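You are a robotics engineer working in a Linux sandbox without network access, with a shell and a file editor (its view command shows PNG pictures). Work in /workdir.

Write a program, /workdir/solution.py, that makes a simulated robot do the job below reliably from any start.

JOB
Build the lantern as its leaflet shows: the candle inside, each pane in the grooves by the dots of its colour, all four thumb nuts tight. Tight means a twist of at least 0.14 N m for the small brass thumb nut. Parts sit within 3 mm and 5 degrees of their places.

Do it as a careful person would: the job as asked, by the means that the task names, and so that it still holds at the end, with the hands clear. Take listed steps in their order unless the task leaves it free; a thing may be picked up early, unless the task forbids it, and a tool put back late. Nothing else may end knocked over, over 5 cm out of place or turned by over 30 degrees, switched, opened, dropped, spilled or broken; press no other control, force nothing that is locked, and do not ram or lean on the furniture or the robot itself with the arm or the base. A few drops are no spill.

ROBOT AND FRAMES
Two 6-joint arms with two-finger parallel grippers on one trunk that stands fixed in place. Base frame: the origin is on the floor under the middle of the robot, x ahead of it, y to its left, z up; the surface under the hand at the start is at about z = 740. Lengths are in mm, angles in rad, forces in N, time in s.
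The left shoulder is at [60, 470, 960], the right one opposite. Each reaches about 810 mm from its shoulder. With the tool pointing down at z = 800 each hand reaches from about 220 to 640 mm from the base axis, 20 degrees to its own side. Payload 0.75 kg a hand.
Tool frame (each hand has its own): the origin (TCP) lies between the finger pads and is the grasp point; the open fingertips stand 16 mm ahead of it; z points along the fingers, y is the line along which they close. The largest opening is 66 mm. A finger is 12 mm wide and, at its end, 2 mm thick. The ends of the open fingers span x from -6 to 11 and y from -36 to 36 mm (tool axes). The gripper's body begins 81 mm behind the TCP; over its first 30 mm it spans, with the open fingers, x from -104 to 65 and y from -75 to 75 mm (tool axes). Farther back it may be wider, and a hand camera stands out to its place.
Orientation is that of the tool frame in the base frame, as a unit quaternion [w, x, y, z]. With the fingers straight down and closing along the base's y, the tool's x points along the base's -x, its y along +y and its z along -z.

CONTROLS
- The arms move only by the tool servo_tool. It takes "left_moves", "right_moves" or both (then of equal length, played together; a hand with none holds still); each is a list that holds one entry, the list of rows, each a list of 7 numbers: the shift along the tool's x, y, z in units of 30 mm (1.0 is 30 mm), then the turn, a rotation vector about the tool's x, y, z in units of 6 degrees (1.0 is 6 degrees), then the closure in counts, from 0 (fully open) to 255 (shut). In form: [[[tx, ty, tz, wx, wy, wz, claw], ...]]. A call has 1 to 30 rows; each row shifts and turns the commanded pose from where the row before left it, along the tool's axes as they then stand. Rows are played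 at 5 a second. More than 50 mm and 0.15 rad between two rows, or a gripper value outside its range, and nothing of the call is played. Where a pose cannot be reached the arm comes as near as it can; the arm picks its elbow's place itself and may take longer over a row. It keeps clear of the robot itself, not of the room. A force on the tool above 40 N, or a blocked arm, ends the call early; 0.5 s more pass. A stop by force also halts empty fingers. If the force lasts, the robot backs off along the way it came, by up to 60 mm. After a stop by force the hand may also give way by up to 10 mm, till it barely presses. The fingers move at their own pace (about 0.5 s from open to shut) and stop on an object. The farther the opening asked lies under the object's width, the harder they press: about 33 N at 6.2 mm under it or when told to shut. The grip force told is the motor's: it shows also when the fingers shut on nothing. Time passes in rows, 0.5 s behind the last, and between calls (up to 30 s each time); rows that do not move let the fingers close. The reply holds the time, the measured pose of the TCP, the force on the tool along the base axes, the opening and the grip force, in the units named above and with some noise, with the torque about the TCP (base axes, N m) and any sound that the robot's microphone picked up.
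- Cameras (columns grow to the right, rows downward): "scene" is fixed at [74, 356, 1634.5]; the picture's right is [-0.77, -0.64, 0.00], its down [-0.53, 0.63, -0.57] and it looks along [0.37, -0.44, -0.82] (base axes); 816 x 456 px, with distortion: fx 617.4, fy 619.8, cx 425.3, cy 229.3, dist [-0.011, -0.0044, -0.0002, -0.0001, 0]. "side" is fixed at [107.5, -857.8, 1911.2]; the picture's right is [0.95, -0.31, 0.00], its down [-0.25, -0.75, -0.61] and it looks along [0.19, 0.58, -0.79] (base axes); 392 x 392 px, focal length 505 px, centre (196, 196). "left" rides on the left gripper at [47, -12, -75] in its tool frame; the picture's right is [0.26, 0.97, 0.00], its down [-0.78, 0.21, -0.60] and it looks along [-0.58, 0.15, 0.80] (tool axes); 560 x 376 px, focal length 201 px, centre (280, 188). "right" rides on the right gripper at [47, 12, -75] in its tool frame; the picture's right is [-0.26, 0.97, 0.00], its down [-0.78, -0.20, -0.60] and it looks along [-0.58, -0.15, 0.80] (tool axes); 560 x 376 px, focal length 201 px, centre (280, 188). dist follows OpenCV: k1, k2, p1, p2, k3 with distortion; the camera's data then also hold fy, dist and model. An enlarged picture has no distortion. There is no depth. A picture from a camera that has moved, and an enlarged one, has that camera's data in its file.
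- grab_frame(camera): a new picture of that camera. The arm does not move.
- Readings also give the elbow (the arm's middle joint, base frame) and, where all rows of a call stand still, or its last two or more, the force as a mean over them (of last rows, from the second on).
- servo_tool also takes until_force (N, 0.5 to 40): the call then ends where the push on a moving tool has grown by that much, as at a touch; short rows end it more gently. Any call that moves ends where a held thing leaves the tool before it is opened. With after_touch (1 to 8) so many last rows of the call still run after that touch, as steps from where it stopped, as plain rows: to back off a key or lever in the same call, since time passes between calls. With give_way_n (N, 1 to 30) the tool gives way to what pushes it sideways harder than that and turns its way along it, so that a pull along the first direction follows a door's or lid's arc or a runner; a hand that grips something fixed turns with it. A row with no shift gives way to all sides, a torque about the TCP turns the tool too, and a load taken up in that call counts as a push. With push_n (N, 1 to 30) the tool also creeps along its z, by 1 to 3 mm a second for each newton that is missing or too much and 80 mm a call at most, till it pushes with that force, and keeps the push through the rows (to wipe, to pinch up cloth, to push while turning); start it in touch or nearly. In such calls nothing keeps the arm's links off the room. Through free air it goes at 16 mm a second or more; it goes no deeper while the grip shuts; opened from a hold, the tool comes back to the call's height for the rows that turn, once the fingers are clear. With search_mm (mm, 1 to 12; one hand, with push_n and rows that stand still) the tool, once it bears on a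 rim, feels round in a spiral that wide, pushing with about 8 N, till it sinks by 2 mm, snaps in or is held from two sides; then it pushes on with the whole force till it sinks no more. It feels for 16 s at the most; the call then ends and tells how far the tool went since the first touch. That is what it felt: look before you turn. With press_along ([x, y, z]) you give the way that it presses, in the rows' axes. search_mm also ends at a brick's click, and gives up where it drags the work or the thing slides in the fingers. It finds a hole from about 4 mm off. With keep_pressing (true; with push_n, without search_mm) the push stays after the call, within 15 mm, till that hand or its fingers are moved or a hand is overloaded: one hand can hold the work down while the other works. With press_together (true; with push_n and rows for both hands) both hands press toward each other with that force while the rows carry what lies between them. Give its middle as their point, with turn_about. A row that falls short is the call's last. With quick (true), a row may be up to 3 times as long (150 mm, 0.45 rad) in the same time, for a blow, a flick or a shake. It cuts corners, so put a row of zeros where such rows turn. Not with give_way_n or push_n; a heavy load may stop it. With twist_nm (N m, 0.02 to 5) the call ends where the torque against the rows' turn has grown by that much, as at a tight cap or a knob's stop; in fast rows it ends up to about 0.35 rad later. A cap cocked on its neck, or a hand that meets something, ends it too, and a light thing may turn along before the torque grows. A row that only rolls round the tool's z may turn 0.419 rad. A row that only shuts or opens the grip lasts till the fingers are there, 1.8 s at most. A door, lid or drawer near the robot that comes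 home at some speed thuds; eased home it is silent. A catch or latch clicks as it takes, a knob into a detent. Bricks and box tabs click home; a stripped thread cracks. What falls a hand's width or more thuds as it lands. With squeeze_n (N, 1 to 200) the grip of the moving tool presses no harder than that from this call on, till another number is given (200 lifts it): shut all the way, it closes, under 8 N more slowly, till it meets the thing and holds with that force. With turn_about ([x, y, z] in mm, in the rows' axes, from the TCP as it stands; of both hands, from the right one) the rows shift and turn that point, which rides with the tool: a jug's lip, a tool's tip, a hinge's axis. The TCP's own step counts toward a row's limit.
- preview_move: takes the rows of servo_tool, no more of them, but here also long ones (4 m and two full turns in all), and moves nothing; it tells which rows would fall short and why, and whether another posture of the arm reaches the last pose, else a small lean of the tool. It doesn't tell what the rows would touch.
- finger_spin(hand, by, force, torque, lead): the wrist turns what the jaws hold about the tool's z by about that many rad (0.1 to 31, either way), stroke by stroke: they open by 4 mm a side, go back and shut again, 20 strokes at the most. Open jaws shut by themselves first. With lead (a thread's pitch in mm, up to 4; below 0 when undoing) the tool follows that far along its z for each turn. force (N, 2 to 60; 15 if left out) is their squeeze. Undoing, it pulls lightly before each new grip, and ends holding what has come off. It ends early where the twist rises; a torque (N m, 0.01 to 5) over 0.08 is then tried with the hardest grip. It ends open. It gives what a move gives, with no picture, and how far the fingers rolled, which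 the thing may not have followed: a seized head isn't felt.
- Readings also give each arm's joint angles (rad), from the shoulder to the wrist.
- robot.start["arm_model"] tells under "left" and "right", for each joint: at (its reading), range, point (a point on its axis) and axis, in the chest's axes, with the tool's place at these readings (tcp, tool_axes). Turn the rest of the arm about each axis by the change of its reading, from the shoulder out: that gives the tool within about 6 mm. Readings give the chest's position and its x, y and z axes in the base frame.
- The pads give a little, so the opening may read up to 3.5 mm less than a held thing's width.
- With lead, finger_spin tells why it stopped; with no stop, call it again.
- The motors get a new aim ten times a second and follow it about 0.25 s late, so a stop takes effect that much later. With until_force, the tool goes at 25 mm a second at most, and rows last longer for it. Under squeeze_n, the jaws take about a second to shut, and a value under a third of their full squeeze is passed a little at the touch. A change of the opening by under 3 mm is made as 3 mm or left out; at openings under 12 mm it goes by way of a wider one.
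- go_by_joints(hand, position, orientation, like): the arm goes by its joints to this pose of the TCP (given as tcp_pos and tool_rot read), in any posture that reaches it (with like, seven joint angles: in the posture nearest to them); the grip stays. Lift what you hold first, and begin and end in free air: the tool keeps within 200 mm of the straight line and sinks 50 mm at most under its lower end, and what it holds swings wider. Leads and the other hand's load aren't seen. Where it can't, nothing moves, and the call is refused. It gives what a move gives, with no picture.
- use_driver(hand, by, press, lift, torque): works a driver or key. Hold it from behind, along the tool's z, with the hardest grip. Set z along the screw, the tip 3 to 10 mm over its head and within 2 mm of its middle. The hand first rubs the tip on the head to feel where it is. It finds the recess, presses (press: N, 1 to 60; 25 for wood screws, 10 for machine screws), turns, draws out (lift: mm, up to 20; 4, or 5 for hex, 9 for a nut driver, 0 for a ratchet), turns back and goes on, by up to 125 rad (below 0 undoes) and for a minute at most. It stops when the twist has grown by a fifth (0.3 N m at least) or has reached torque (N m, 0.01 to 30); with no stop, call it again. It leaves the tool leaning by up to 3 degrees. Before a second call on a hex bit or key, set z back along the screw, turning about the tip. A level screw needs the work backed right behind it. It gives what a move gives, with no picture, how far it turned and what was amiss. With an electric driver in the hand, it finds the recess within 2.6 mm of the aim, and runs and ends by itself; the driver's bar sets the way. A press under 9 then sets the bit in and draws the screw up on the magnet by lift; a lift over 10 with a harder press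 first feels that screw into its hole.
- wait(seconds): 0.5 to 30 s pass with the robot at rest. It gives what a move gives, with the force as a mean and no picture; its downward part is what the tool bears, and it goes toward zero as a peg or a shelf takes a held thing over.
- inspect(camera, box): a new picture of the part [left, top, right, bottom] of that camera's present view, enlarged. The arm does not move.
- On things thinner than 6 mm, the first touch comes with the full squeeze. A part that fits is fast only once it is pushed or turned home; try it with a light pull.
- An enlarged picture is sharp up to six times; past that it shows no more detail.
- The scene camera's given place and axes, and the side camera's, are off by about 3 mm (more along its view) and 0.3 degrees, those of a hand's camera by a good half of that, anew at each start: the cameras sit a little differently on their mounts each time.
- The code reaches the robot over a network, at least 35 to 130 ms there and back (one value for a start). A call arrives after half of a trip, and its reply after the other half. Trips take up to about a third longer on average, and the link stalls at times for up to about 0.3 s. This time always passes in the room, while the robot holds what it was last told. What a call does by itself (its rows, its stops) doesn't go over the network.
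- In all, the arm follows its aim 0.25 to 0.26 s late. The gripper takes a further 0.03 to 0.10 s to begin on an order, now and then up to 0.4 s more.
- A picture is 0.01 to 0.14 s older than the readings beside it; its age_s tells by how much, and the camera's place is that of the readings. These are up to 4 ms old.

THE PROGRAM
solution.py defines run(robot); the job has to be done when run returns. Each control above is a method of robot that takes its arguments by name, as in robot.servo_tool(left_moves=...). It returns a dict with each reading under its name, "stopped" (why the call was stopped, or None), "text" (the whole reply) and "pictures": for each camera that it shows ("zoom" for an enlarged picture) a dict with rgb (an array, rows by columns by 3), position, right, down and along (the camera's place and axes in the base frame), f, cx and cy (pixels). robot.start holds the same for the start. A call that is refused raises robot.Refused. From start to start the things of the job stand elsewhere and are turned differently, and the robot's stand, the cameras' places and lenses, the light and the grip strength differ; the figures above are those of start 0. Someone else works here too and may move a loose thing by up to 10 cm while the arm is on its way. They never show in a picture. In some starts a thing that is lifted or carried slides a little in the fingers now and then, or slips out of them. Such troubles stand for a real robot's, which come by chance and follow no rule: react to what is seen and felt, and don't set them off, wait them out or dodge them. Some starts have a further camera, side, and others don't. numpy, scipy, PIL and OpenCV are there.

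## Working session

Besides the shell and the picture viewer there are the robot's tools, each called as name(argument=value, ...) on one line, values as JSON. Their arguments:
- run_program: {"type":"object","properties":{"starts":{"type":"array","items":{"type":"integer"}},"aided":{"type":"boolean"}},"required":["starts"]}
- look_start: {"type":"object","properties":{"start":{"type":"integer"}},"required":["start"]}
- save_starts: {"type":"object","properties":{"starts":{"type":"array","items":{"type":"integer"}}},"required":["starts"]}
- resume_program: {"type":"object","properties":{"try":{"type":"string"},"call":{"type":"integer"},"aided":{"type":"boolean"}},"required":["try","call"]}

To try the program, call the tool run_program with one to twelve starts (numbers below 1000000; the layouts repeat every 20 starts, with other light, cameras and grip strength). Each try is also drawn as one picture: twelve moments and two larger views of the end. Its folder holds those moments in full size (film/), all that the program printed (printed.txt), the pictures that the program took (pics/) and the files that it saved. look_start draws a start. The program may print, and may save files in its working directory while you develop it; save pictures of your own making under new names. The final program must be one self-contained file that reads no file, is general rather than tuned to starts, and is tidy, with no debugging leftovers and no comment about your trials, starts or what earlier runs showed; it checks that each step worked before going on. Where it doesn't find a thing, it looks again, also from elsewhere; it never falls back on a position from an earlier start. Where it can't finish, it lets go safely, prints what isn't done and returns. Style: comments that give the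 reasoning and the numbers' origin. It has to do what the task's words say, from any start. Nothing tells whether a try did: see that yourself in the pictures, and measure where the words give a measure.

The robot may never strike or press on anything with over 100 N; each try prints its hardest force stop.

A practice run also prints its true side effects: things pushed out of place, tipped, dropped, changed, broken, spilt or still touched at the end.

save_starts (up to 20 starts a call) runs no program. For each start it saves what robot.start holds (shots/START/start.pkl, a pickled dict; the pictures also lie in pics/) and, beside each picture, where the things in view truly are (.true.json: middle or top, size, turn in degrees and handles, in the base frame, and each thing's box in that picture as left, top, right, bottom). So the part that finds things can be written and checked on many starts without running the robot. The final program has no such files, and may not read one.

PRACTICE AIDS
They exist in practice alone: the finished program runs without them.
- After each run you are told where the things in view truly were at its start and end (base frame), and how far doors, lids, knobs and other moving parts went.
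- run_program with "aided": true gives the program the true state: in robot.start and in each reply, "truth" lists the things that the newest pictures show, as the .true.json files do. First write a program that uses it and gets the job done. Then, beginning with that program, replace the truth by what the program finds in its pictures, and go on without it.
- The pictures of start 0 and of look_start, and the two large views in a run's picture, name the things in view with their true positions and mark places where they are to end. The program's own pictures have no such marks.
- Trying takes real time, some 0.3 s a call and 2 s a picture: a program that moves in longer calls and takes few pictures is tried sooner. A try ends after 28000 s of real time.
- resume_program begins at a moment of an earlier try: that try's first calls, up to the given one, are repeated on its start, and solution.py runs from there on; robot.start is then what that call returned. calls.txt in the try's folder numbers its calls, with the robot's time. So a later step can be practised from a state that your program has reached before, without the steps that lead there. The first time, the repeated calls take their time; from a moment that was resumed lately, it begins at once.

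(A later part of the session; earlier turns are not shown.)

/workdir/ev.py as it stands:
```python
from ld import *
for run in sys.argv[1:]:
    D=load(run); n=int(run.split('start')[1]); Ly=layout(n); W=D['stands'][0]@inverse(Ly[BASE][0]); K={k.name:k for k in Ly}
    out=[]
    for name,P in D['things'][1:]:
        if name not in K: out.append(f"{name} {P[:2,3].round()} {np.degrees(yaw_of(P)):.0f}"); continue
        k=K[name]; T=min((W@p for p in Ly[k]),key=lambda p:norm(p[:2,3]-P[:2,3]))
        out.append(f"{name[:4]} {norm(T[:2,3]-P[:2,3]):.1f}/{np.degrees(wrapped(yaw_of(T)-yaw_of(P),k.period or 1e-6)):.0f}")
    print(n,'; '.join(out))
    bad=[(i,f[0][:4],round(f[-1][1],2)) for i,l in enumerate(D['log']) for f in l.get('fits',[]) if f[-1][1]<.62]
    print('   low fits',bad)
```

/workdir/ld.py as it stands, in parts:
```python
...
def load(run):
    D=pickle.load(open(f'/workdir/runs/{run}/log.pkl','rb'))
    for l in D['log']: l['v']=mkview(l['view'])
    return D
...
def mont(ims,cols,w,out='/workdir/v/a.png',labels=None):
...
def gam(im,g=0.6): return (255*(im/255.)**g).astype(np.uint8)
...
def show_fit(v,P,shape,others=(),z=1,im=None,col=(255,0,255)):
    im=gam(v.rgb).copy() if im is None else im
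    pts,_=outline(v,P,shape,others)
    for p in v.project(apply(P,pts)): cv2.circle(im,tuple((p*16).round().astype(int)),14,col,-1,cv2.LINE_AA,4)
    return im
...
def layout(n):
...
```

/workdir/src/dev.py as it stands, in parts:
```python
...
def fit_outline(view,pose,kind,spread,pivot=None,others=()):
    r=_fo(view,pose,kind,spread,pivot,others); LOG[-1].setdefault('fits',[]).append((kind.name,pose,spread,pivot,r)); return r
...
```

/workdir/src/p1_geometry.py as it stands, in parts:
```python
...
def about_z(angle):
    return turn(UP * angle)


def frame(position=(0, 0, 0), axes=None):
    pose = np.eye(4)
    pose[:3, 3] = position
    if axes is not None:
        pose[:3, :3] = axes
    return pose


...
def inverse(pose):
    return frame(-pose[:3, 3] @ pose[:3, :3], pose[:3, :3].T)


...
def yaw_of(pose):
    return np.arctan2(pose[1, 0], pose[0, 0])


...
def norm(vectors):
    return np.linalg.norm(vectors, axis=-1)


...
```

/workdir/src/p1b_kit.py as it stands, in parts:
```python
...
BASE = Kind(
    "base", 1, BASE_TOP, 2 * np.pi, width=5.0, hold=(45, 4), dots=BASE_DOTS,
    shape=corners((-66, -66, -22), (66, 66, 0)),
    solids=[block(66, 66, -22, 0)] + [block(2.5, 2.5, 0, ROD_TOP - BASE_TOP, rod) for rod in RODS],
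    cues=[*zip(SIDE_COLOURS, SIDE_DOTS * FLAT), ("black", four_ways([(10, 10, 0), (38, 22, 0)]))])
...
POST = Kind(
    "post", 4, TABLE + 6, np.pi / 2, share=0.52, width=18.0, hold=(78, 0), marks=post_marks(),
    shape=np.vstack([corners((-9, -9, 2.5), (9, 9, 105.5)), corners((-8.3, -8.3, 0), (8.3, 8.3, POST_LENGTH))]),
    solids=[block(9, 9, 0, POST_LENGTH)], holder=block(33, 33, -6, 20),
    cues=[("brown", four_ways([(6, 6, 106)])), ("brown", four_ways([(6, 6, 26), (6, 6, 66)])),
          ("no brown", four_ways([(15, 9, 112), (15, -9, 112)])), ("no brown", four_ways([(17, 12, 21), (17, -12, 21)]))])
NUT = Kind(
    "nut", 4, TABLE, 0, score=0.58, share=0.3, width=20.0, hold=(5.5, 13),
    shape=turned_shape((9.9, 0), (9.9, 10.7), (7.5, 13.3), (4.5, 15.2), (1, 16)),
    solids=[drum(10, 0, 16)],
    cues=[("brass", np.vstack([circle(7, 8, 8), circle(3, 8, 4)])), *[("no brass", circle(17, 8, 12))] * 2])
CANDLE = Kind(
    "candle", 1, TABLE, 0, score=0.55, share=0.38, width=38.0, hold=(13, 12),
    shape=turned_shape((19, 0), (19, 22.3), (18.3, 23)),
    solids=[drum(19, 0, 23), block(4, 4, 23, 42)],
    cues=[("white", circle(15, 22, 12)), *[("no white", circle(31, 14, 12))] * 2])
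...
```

```bash
cd /workdir && cut -c1-190 runs/011_start20/note.txt | grep -v '^ ' | head -30; echo; cut -c1-190 runs/011_start31/note.txt | grep -v '^ ' | tail -42; python3 - <<'E'
from ld import *
for n in (20,22,31):
    D=load(f'011_start{n}'); print([(P[:2,3],np.degrees(yaw_of(P))) for k,P in D['things'] if k=='leaflet'])
E
```

```text
[39|17] cal -> None
[39|17] == checkpoint cal clock 103.0
[109|63] survey -> (None, None)
[109|63] == checkpoint survey clock 181.2
[109|63] plan_tow [(array([47., 47.,  0.]), array([366.8, -85.5, 132.8]))]
[111|64] look_at_base [413.5 -79.1 762.4   0.1  -0.1 125. ] [177]
[115|64] trim [ 0.8 -2.2 -1.  -0.1  0.  -0.3] -> [ 0.3 -0.7  0.7  0.1 -0.7 -0.2] 1 True
[122|65] look_at_base [364.9 -83.5 762.2   0.1  -0.1 138.7] [None, 167]
[122|65] tow -> None
[122|65] == checkpoint tow clock 207.1
[122|65] plan_ferry candle [357.  71.] right 0.2 [ 220. -236.]
[125|66] look_again candle [356.9  71.6] moved 0.6 [np.float64(1.0)]
[128|66] trim [-1.3 -1.  -1.6 -0.3  0.2 -0.1] -> [ 0.3  0.8  0.7  0.3 -0.2 -0.4] 2 True
[131|67] look_at_load candle at [-1.3 -0.5 10.2] foot [ 1.2 -0.4 23. ] lean [-10.9  -0.2] w 36.2 [np.float64(0.95)]
[134|68] look_at_load candle at [-0.9 -0.5 10.1] foot [ 1.5 -0.4 22.9] lean [-10.6  -0.3] w 36.2 [np.float64(0.95)]
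[136|68] servo_tool ["right joints allow a turn about the tool's z of: [0.0, 0.0]", 'heard: thud']
Traceback (most recent call last):
<run_path>.Trouble: the candle isn't at [ 220. -237.] any more

[105|63] look_at_base [ 442.8 -161.9  761.8    0.    -0.1  170.1] [175]
[109|63] trim [ 0.4 -2.6 -2.3 -0.7  0.2 -0.1] -> [-0.3 -0.8  0.  -0.4 -0.2  0.1] 1 True
[116|64] look_at_base [ 428.3 -166.6  762.1    0.    -0.2  158.2] [None, 170]
[116|64] tow -> None
[116|64] == checkpoint tow clock 188.8
[119|65] look_again candle [313.  -25.1] moved 0.5 [np.float64(1.0)]
[123|65] trim [ 1.1  1.3 -0.8  0.2 -0.1  0. ] -> [-1.   0.   0.3 -0.1  0.1  0.1] 3 True
[126|66] look_at_load candle at [ 0.8  0.5 10.5] foot [ 0.8  0.4 23.5] lean [-0.   0.2] w 36.0 [np.float64(1.0)]
[128|67] look_at_base [ 428.  -166.7  761.8    0.    -0.   158.2] [81]
[129|68] look_at_load candle at [ 0.9  0.6 10.3] foot [ 0.9  0.5 23.3] lean [0.1 0.4] w 36.0 [np.float64(1.0)]
[134|68] trim [ 1.   2.7 -6.   0.7 -0.6 -0.5] -> [0.1 0.4 1.4 0.3 0.  0. ] 5 True
[135|69] look_at_base [ 427.9 -166.7  761.8   -0.    -0.1  158.2] [70]
[136|70] look_at_load candle at [ 1.   0.6 10.3] foot [ 0.9  0.4 23.3] lean [0.4 0.6] w 36.0 [np.float64(1.0)]
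[136|70] trim [-0.4  0.3  1.3  0.1  0.2 -0.6] -> [-0.4  0.3  1.3  0.1  0.2 -0.6] 0 True
[136|70] height_over 11.6 off [ 3.2 -2.2 11.6 -0.8 -1.   0.6] F [-3.4, -3.6, 2.0]
[137|70] height_over 2.6 off [-0.2 -0.2  2.6 -0.3 -0.1  0.6] F [1.4, 0.8, 7.3]
[139|71] look_at_base [ 428.4 -166.4  763.7   -0.2   -0.3  158.2] [79]
[140|72] look_at_load candle at [ 1.   0.6 10.3] foot [ 0.9  0.4 23.3] lean [0.5 0.6] w 36.0 [np.float64(1.0)]
[141|72] trim [ 2.3  2.1 -2.6  0.6 -0.5 -1.1] -> [-0.5 -0.5 -0.5  0.   0.3 -0.5] 1 True
[142|73] look_at_base [ 428.  -166.8  761.9   -0.1   -0.1  158.1] [72]
[143|74] look_at_load candle at [ 1.   0.6 10.3] foot [ 0.9  0.4 23.3] lean [0.8 0.8] w 36.0 [np.float64(1.0)]
[144|74] trim [-1.6 -1.1 -2.2 -0.3  0.7 -1. ] -> [ 0.5  0.4  0.5  0.1  0.3 -0.2] 1 True
[144|74] height_over 12.4 off [ 2.7 -1.5 12.4 -0.9 -1.   0.2] F [-5.9, -3.3, 0.7]
[145|74] height_over 2.7 off [-1.4  0.5  2.7 -0.2  0.2 -0.1] F [-4.3, -3.3, 5.6]
[147|75] look_at_base [ 427.6 -167.   763.7   -0.    -0.1  158.1] [78]
[148|76] look_at_load candle at [ 1.1  0.6 10.2] foot [ 0.8  0.4 23.2] lean [1.2 1. ] w 36.0 [np.float64(1.0)]
[150|76] trim [ 3.5  2.9 -3.7  0.7 -0.6 -0.4] -> [-0.1  0.9  1.   0.2  0.   0.2] 2 True
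[151|77] look_at_base [ 427.4 -167.3  762.    -0.    -0.1  158.1] [77]
[152|78] look_at_load candle at [ 1.1  0.6 10.2] foot [ 0.8  0.4 23.2] lean [1.  0.9] w 36.0 [np.float64(1.0)]
[152|78] trim [-0.7  0.3 -0.9  0.4 -0.2 -0.6] -> [-0.7  0.3 -0.9  0.4 -0.2 -0.6] 0 True
[152|78] height_over 13.8 off [ 3.3 -2.5 13.8 -0.5 -0.5  0.6] F [-10.0, -7.7, 2.8]
[153|78] height_over 5.0 off [ 1.1 -0.8  5.  -0.2  0.1  0.6] F [-4.6, -3.5, 13.4]
[155|79] look_at_base [ 428.1 -166.8  764.4   -0.2   -0.3  158.1] [81]
[156|80] look_at_load candle at [ 1.   0.6 10.3] foot [ 0.8  0.4 23.3] lean [0.9 0.8] w 36.0 [np.float64(1.0)]
[160|80] trim [ 1.6  1.7 -4.4  1.3 -1.4 -1.4] -> [ 0.1  0.7  0.3  0.2  0.2 -0. ] 4 True
[161|81] look_at_base [ 427.3 -167.5  762.1   -0.    -0.1  158.1] [74]
[162|82] look_at_load candle at [ 1.8  0.6 10.3] foot [ 1.5  0.4 23.3] lean [1.  0.8] w 36.0 [np.float64(1.0)]
[164|82] trim [-0.4  0.9 -1.9 -0.   0.3 -0.3] -> [-0.1 -0.1 -0.2 -0.1  0.6  0.1] 2 True
[164|82] height_over 13.1 off [ 3.4 -1.8 13.1 -1.  -1.2 -0.1] F [11.1, 7.9, -4.3]
[165|82] height_over 2.3 off [-0.7  0.2  2.3 -0.4 -0.2 -0.1] F [4.2, 3.6, 7.4]
Traceback (most recent call last):
<run_path>.Trouble: the candle won't go in
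[(array([ 543.41, -199.24]), np.float64(0.5729577951308492))]
[(array([554.89,  12.7 ]), np.float64(-1.145915590261622))]
[(array([ 552.89, -226.59]), np.float64(0.5729577951308492))]
```

```bash
cd /workdir && python3 - <<'E'
from ld import *
for n in (20,22,31):
    st=pickle.load(open(f'runs/011_start{n}/ck_survey.pkl','rb'))
    print(n,st['table'][0].min(0),st['table'][0].max(0),[(k[:4],*P[:2,3].round().astype(int).tolist()) for k,P,_,_ in st['things']])
E
python3 ev.py 011_start20 011_start22 011_start31 2>&1 | cut -c1-330;  cut -c1-170 runs/011_start22/note.txt | grep -v '^ ' | grep -v trim | head -32
```

```text
20 [-343.2 -327.1  -99. ] [-21.9 493.  144. ] [('base', 413, -79), ('nut', 298, -208), ('nut', 352, -210), ('nut', 328, -311), ('nut', 424, -315), ('post', 487, -289), ('leaf', 543, -199), ('post', 486, -445), ('post', 486, -393), ('roof', 341, -436), ('post', 236, -469), ('cand', 357, 71), ('blue', 457, 115), ('gree', 459, 164), ('yell', 465, 265), ('red ', 463, 215)]
22 [-293.8 -464.4  -99. ] [-21.3 356.1 144. ] [('base', 432, 65), ('nut', 357, -127), ('nut', 325, -29), ('nut', 310, -120), ('post', 496, -142), ('nut', 488, -66), ('post', 495, -194), ('leaf', 555, 13), ('post', 494, -298), ('post', 494, -246), ('roof', 344, -358), ('cand', 333, 288), ('blue', 480, 193), ('gree', 477, 242), ('red ', 474, 292), ('yell', 473, 342)]
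31 [-293.1 -345.   -99. ] [-25.9 437.9 144. ] [('base', 443, -162), ('nut', 297, -395), ('nut', 372, -269), ('nut', 316, -186), ('nut', 485, -285), ('post', 492, -474), ('post', 486, -370), ('leaf', 553, -227), ('post', 495, -525), ('roof', 334, -502), ('cand', 313, -25), ('blue', 460, 28), ('yell', 418, 173), ('gree', 446, 76), ('red ', 432, 123), ('post', 489, -421)]
20 nut 0.5/0; nut 0.5/0; nut 0.7/-0; nut 0.9/-0; post 0.4/0; leaflet [ 543. -199.] 1; post 0.6/0; post 0.6/0; roof 0.6/-0; post 251.0/0; blue 1.0/0; gree 0.7/0; yell 1.2/0; red  0.9/0
   low fits [(19, 'post', np.float64(0.28)), (20, 'post', np.float64(0.36)), (21, 'post', np.float64(0.2)), (22, 'post', np.float64(0.37)), (23, 'post', np.float64(0.28)), (24, 'nut', np.float64(0.45)), (25, 'nut', np.float64(0.46)), (26, 'nut', np.float64(0.44)), (27, 'nut', np.float64(0.62)), (30, 'post', np.float64(0.5)), (32
22 nut 151.8/0; nut 113.0/0; nut 317.8/-0; post 1.2/1; nut 0.8/0; post 1.7/1; leaflet [555.  13.] -1; post 2.6/0; post 2.2/0; roof 2.4/0; cand 256.2/-0; blue 1.8/0; gree 1.9/0; red  1.2/0; yell 3.1/0
   low fits [(20, 'post', np.float64(0.35)), (21, 'post', np.float64(0.28)), (22, 'post', np.float64(0.32)), (23, 'nut', np.float64(0.55)), (24, 'nut', np.float64(0.56)), (25, 'nut', np.float64(0.46)), (27, 'post', np.float64(0.43)), (29, 'post', np.float64(0.41)), (30, 'nut', np.float64(0.49)), (33, 'post', np.float64(0.42)), (
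31 nut 1.6/-0; nut 1.0/0; nut 0.9/0; nut 1.6/0; post 1.9/-0; post 1.7/-0; leaflet [ 553. -227.] 1; post 2.1/-1; roof 2.9/-0; cand 0.4/-0; blue 0.5/-0; yell 2.5/0; gree 1.1/-0; red  1.8/-1; post 1.7/-1
   low fits [(19, 'post', np.float64(0.28)), (20, 'nut', np.float64(0.44)), (22, 'nut', np.float64(0.51)), (23, 'nut', np.float64(0.59)), (25, 'post', np.float64(0.48)), (26, 'post', np.float64(0.46)), (30, 'post', np.float64(0.46)), (34, 'post', np.float64(0.26)), (37, 'post', np.float64(0.36)), (39, 'post', np.float64(0.27)), 
[43|18] cal -> None
[43|18] == checkpoint cal clock 113.4
[90|52] survey -> (None, None)
[90|52] == checkpoint survey clock 164.4
[90|52] plan_tow [(array([-47.,  47.,   0.]), array([343. , -83.8, 108.7]))]
[90|52] plan_ferry nut [ 357. -127.] right 0 [ 268. -268.]
[93|53] look_again nut [ 356.7 -127.5] moved 0.7 [np.float64(0.72)]
[98|54] look_at_load nut at [-1.  -0.7 14.7] foot [-1.2 -0.7 20.2] lean [1.8 0.2] w 18.9 [np.float64(0.81)]
[100|55] look_at_load nut at [-1.  -0.7 17.6] foot [-1.2 -0.7 23.1] lean [2.1 0.2] w 18.9 [np.float64(0.81)]
[104|56] look_again nut [ 269.6 -268.5] moved 0.9 [np.float64(0.72)]
[104|56] plan_ferry nut [325. -29.] right 0 [ 316. -236.]
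[107|57] look_again nut [325.  -29.9] moved 0.4 [np.float64(0.74)]
[111|58] look_at_load nut at [-0.5 -0.7 14.1] foot [-0.9 -0.7 19.6] lean [ 4.2 -0.4] w 18.4 [np.float64(0.79)]
[113|59] look_at_load nut at [-0.5 -0.7 14.2] foot [-0.9 -0.6 19.7] lean [ 4.2 -0.6] w 18.4 [np.float64(0.83)]
[117|60] look_again nut [ 317.6 -235.2] moved 0.8 [np.float64(0.69)]
[117|60] plan_ferry nut [ 310. -120.] right 0 [ 460. -428.]
[120|61] look_again nut [ 310.  -121.3] moved 1.0 [np.float64(0.67)]
[125|62] look_at_load nut at [-0.5 -0.7 13.7] foot [-0.6 -0.7 19.2] lean [1.6 0. ] w 18.6 [np.float64(0.89)]
[127|63] look_at_load nut at [-0.5 -0.7 13.8] foot [-0.7 -0.7 19.3] lean [ 1.8 -0. ] w 18.6 [np.float64(0.84)]
[131|64] look_again nut [ 461.6 -427.9] moved 1.3 [np.float64(0.76)]
[133|65] look_at_base [432.5  65.  761.8   0.    0.   99.8] [156]
[143|66] look_at_base [345.9 -88.5 762.    0.   -0.1 106.6] [166]
[143|66] tow -> None
[143|66] == checkpoint tow clock 257.3
[143|66] plan_ferry candle [333. 288.] left 0 [284.  36.]
[147|67] look_again candle [333.5 288. ] moved 0.5 [np.float64(1.0)]
[152|68] look_at_load candle at [-0.2 -0.1 11.3] foot [-0.3 -0.  24.3] lean [ 0.7 -0.3] w 36.2 [np.float64(1.0)]
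[154|69] look_at_load candle at [-0.2 -0.1 11.3] foot [-0.4 -0.  24.3] lean [ 0.7 -0.2] w 36.2 [np.float64(1.0)]
[158|70] look_again candle [283.6  34.8] moved 1.4 [np.float64(1.0)]
[162|71] look_again candle [284.4  34.6] moved 0.8 [np.float64(1.0)]
[166|72] look_at_load candle at [-0.8 -0.4 10.9] foot [-0.8 -0.4 23.9] lean [-0.3  0. ] w 36.2 [np.float64(1.0)]
[168|73] look_at_base [345.8 -88.6 761.9   0.    0.1 106.6] [64]
```

```bash
cd /workdir && cat > t8.py <<'E'
from ld import *
ims=[];lab=[]
for n in (20,22):
    D=load(f'011_start{n}')
    for i,l in enumerate(D['log']):
        for f in l.get('fits',[]):
            if f[0]=='post' and len(ims)<(10 if n==20 else 20) and (f[-1][1]>.34):
                ims.append(show_fit(l['v'],f[-1][0],POST)); lab.append(f"{i} {f[-1][0][:2,3].round()} c{l['spots'][0][2][0][0]:.2f} s{f[-1][1]:.2f}")
mont(ims,5,300,labels=lab)
E
python3 t8.py
```

```text
(no output)
```

View /workdir/v/a.png

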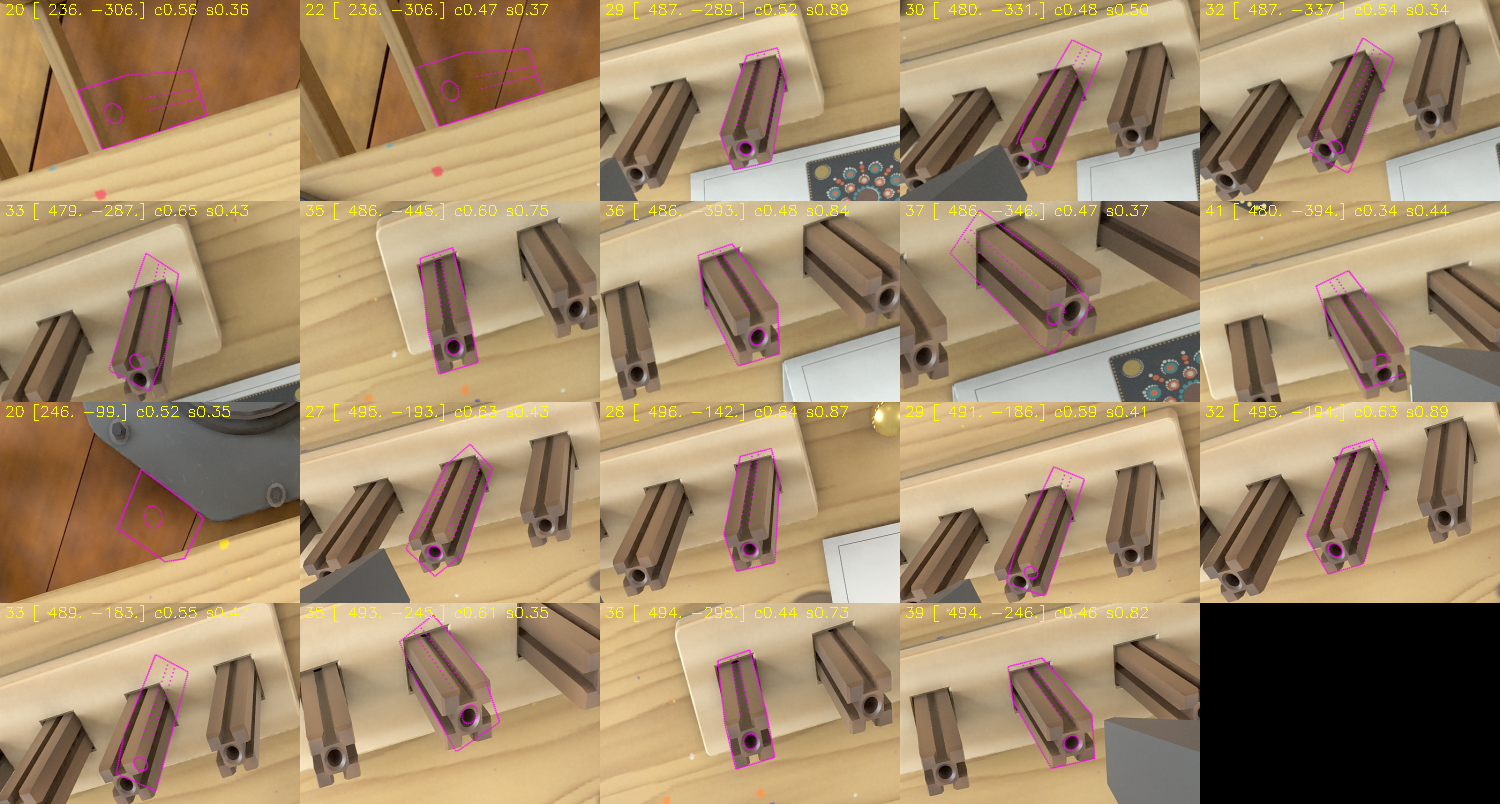

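```bash
cd /workdir && cat > t9.py <<'E'
from ld import *
R=[]
for run in sys.argv[1:]:
    D=load(run); n=int(run.split('start')[1]); Ly=layout(n); W=D['stands'][0]@inverse(Ly[BASE][0]); T=[W@p for p in Ly[POST]]
    for i,l in enumerate(D['log']):
        if l['tag']!='survey': continue
        for f in l.get('fits',[]):
            if f[0]!='post': continue
            rough=f[1]; res=[]
            for dy in (0,.52,-.52):
                st=rough@frame(axes=about_z(dy))
                res.append(fit_outline(l['v'],st,POST,(6,6,.3,0,0,.18),others=[(POST.holder,st)]))
            P,s=max(res,key=lambda r:r[1]); d=lambda P:min(norm(t[:2,3]-P[:2,3]) for t in T)
            R.append((d(rough),f[-1][1],d(f[-1][0]),s,d(P),res[0][1]))
R=np.array(R); near=R[:,0]<25
print('near',near.sum(),'old ok',((R[:,1]>.62)&(R[:,2]<4)).sum(),'new ok',((R[:,3]>.62)&(R[:,4]<4)).sum(),'first only',(R[:,5]>.62).sum())
print('shares right',np.sort(R[R[:,4]<4,3]).round(2)); print('shares wrong',np.sort(R[R[:,4]>=4,3])[-12:].round(2)); print('rough err',np.sort(R[near,0]).round())
E
python3 t9.py 011_start20 011_start22 011_start31 010_start24 > o1.txt & python3 t9.py 010_start33 010_start35 010_start36 > o2.txt; wait; cat o1.txt o2.txt
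```

```text
near 32 old ok 15 new ok 32 first only 15
shares right [0.71 0.73 0.74 0.76 0.77 0.8  0.82 0.82 0.82 0.82 0.83 0.84 0.85 0.85 0.85 0.85 0.86 0.86 0.86 0.87 0.87 0.88 0.88 0.89 0.9  0.9  0.91 0.91 0.92 0.92 0.93 0.96]
shares wrong [0.34 0.36 0.36 0.37 0.37 0.37 0.38 0.38 0.38 0.38 0.5  0.52]
rough err [ 1.  1.  1.  3.  4.  4.  5.  5.  5.  5.  6.  6.  6.  6.  8.  8.  8.  9.  9.  9.  9. 10. 10. 11. 11. 12. 12. 12. 12. 13. 13. 13.]
near 17 old ok 11 new ok 17 first only 9
shares right [0.64 0.71 0.71 0.74 0.74 0.74 0.82 0.83 0.84 0.84 0.86 0.87 0.88 0.9  0.9  0.92 0.93]
shares wrong [0.21 0.26 0.3  0.3  0.32 0.33 0.33 0.36 0.49 0.49]
rough err [ 3.  4.  5.  5.  5.  5.  5.  6.  6.  7.  9.  9. 12. 12. 13. 14. 19.]
```

```bash
cd /workdir && cat > t8.py <<'E'
from ld import *
D=load('011_start22'); ims=[]
for i in (53,54,55,58,68,73):
    l=D['log'][i]; f=l.get('fits'); k={'nut':NUT,'candle':CANDLE}[f[-1][0]] if f else None
    ims.append(show_fit(l['v'],f[-1][-1][0],k) if f else gam(l['v'].rgb))
mont(ims,3,500)
E
python3 t8.py
```

```text
(no output)
```

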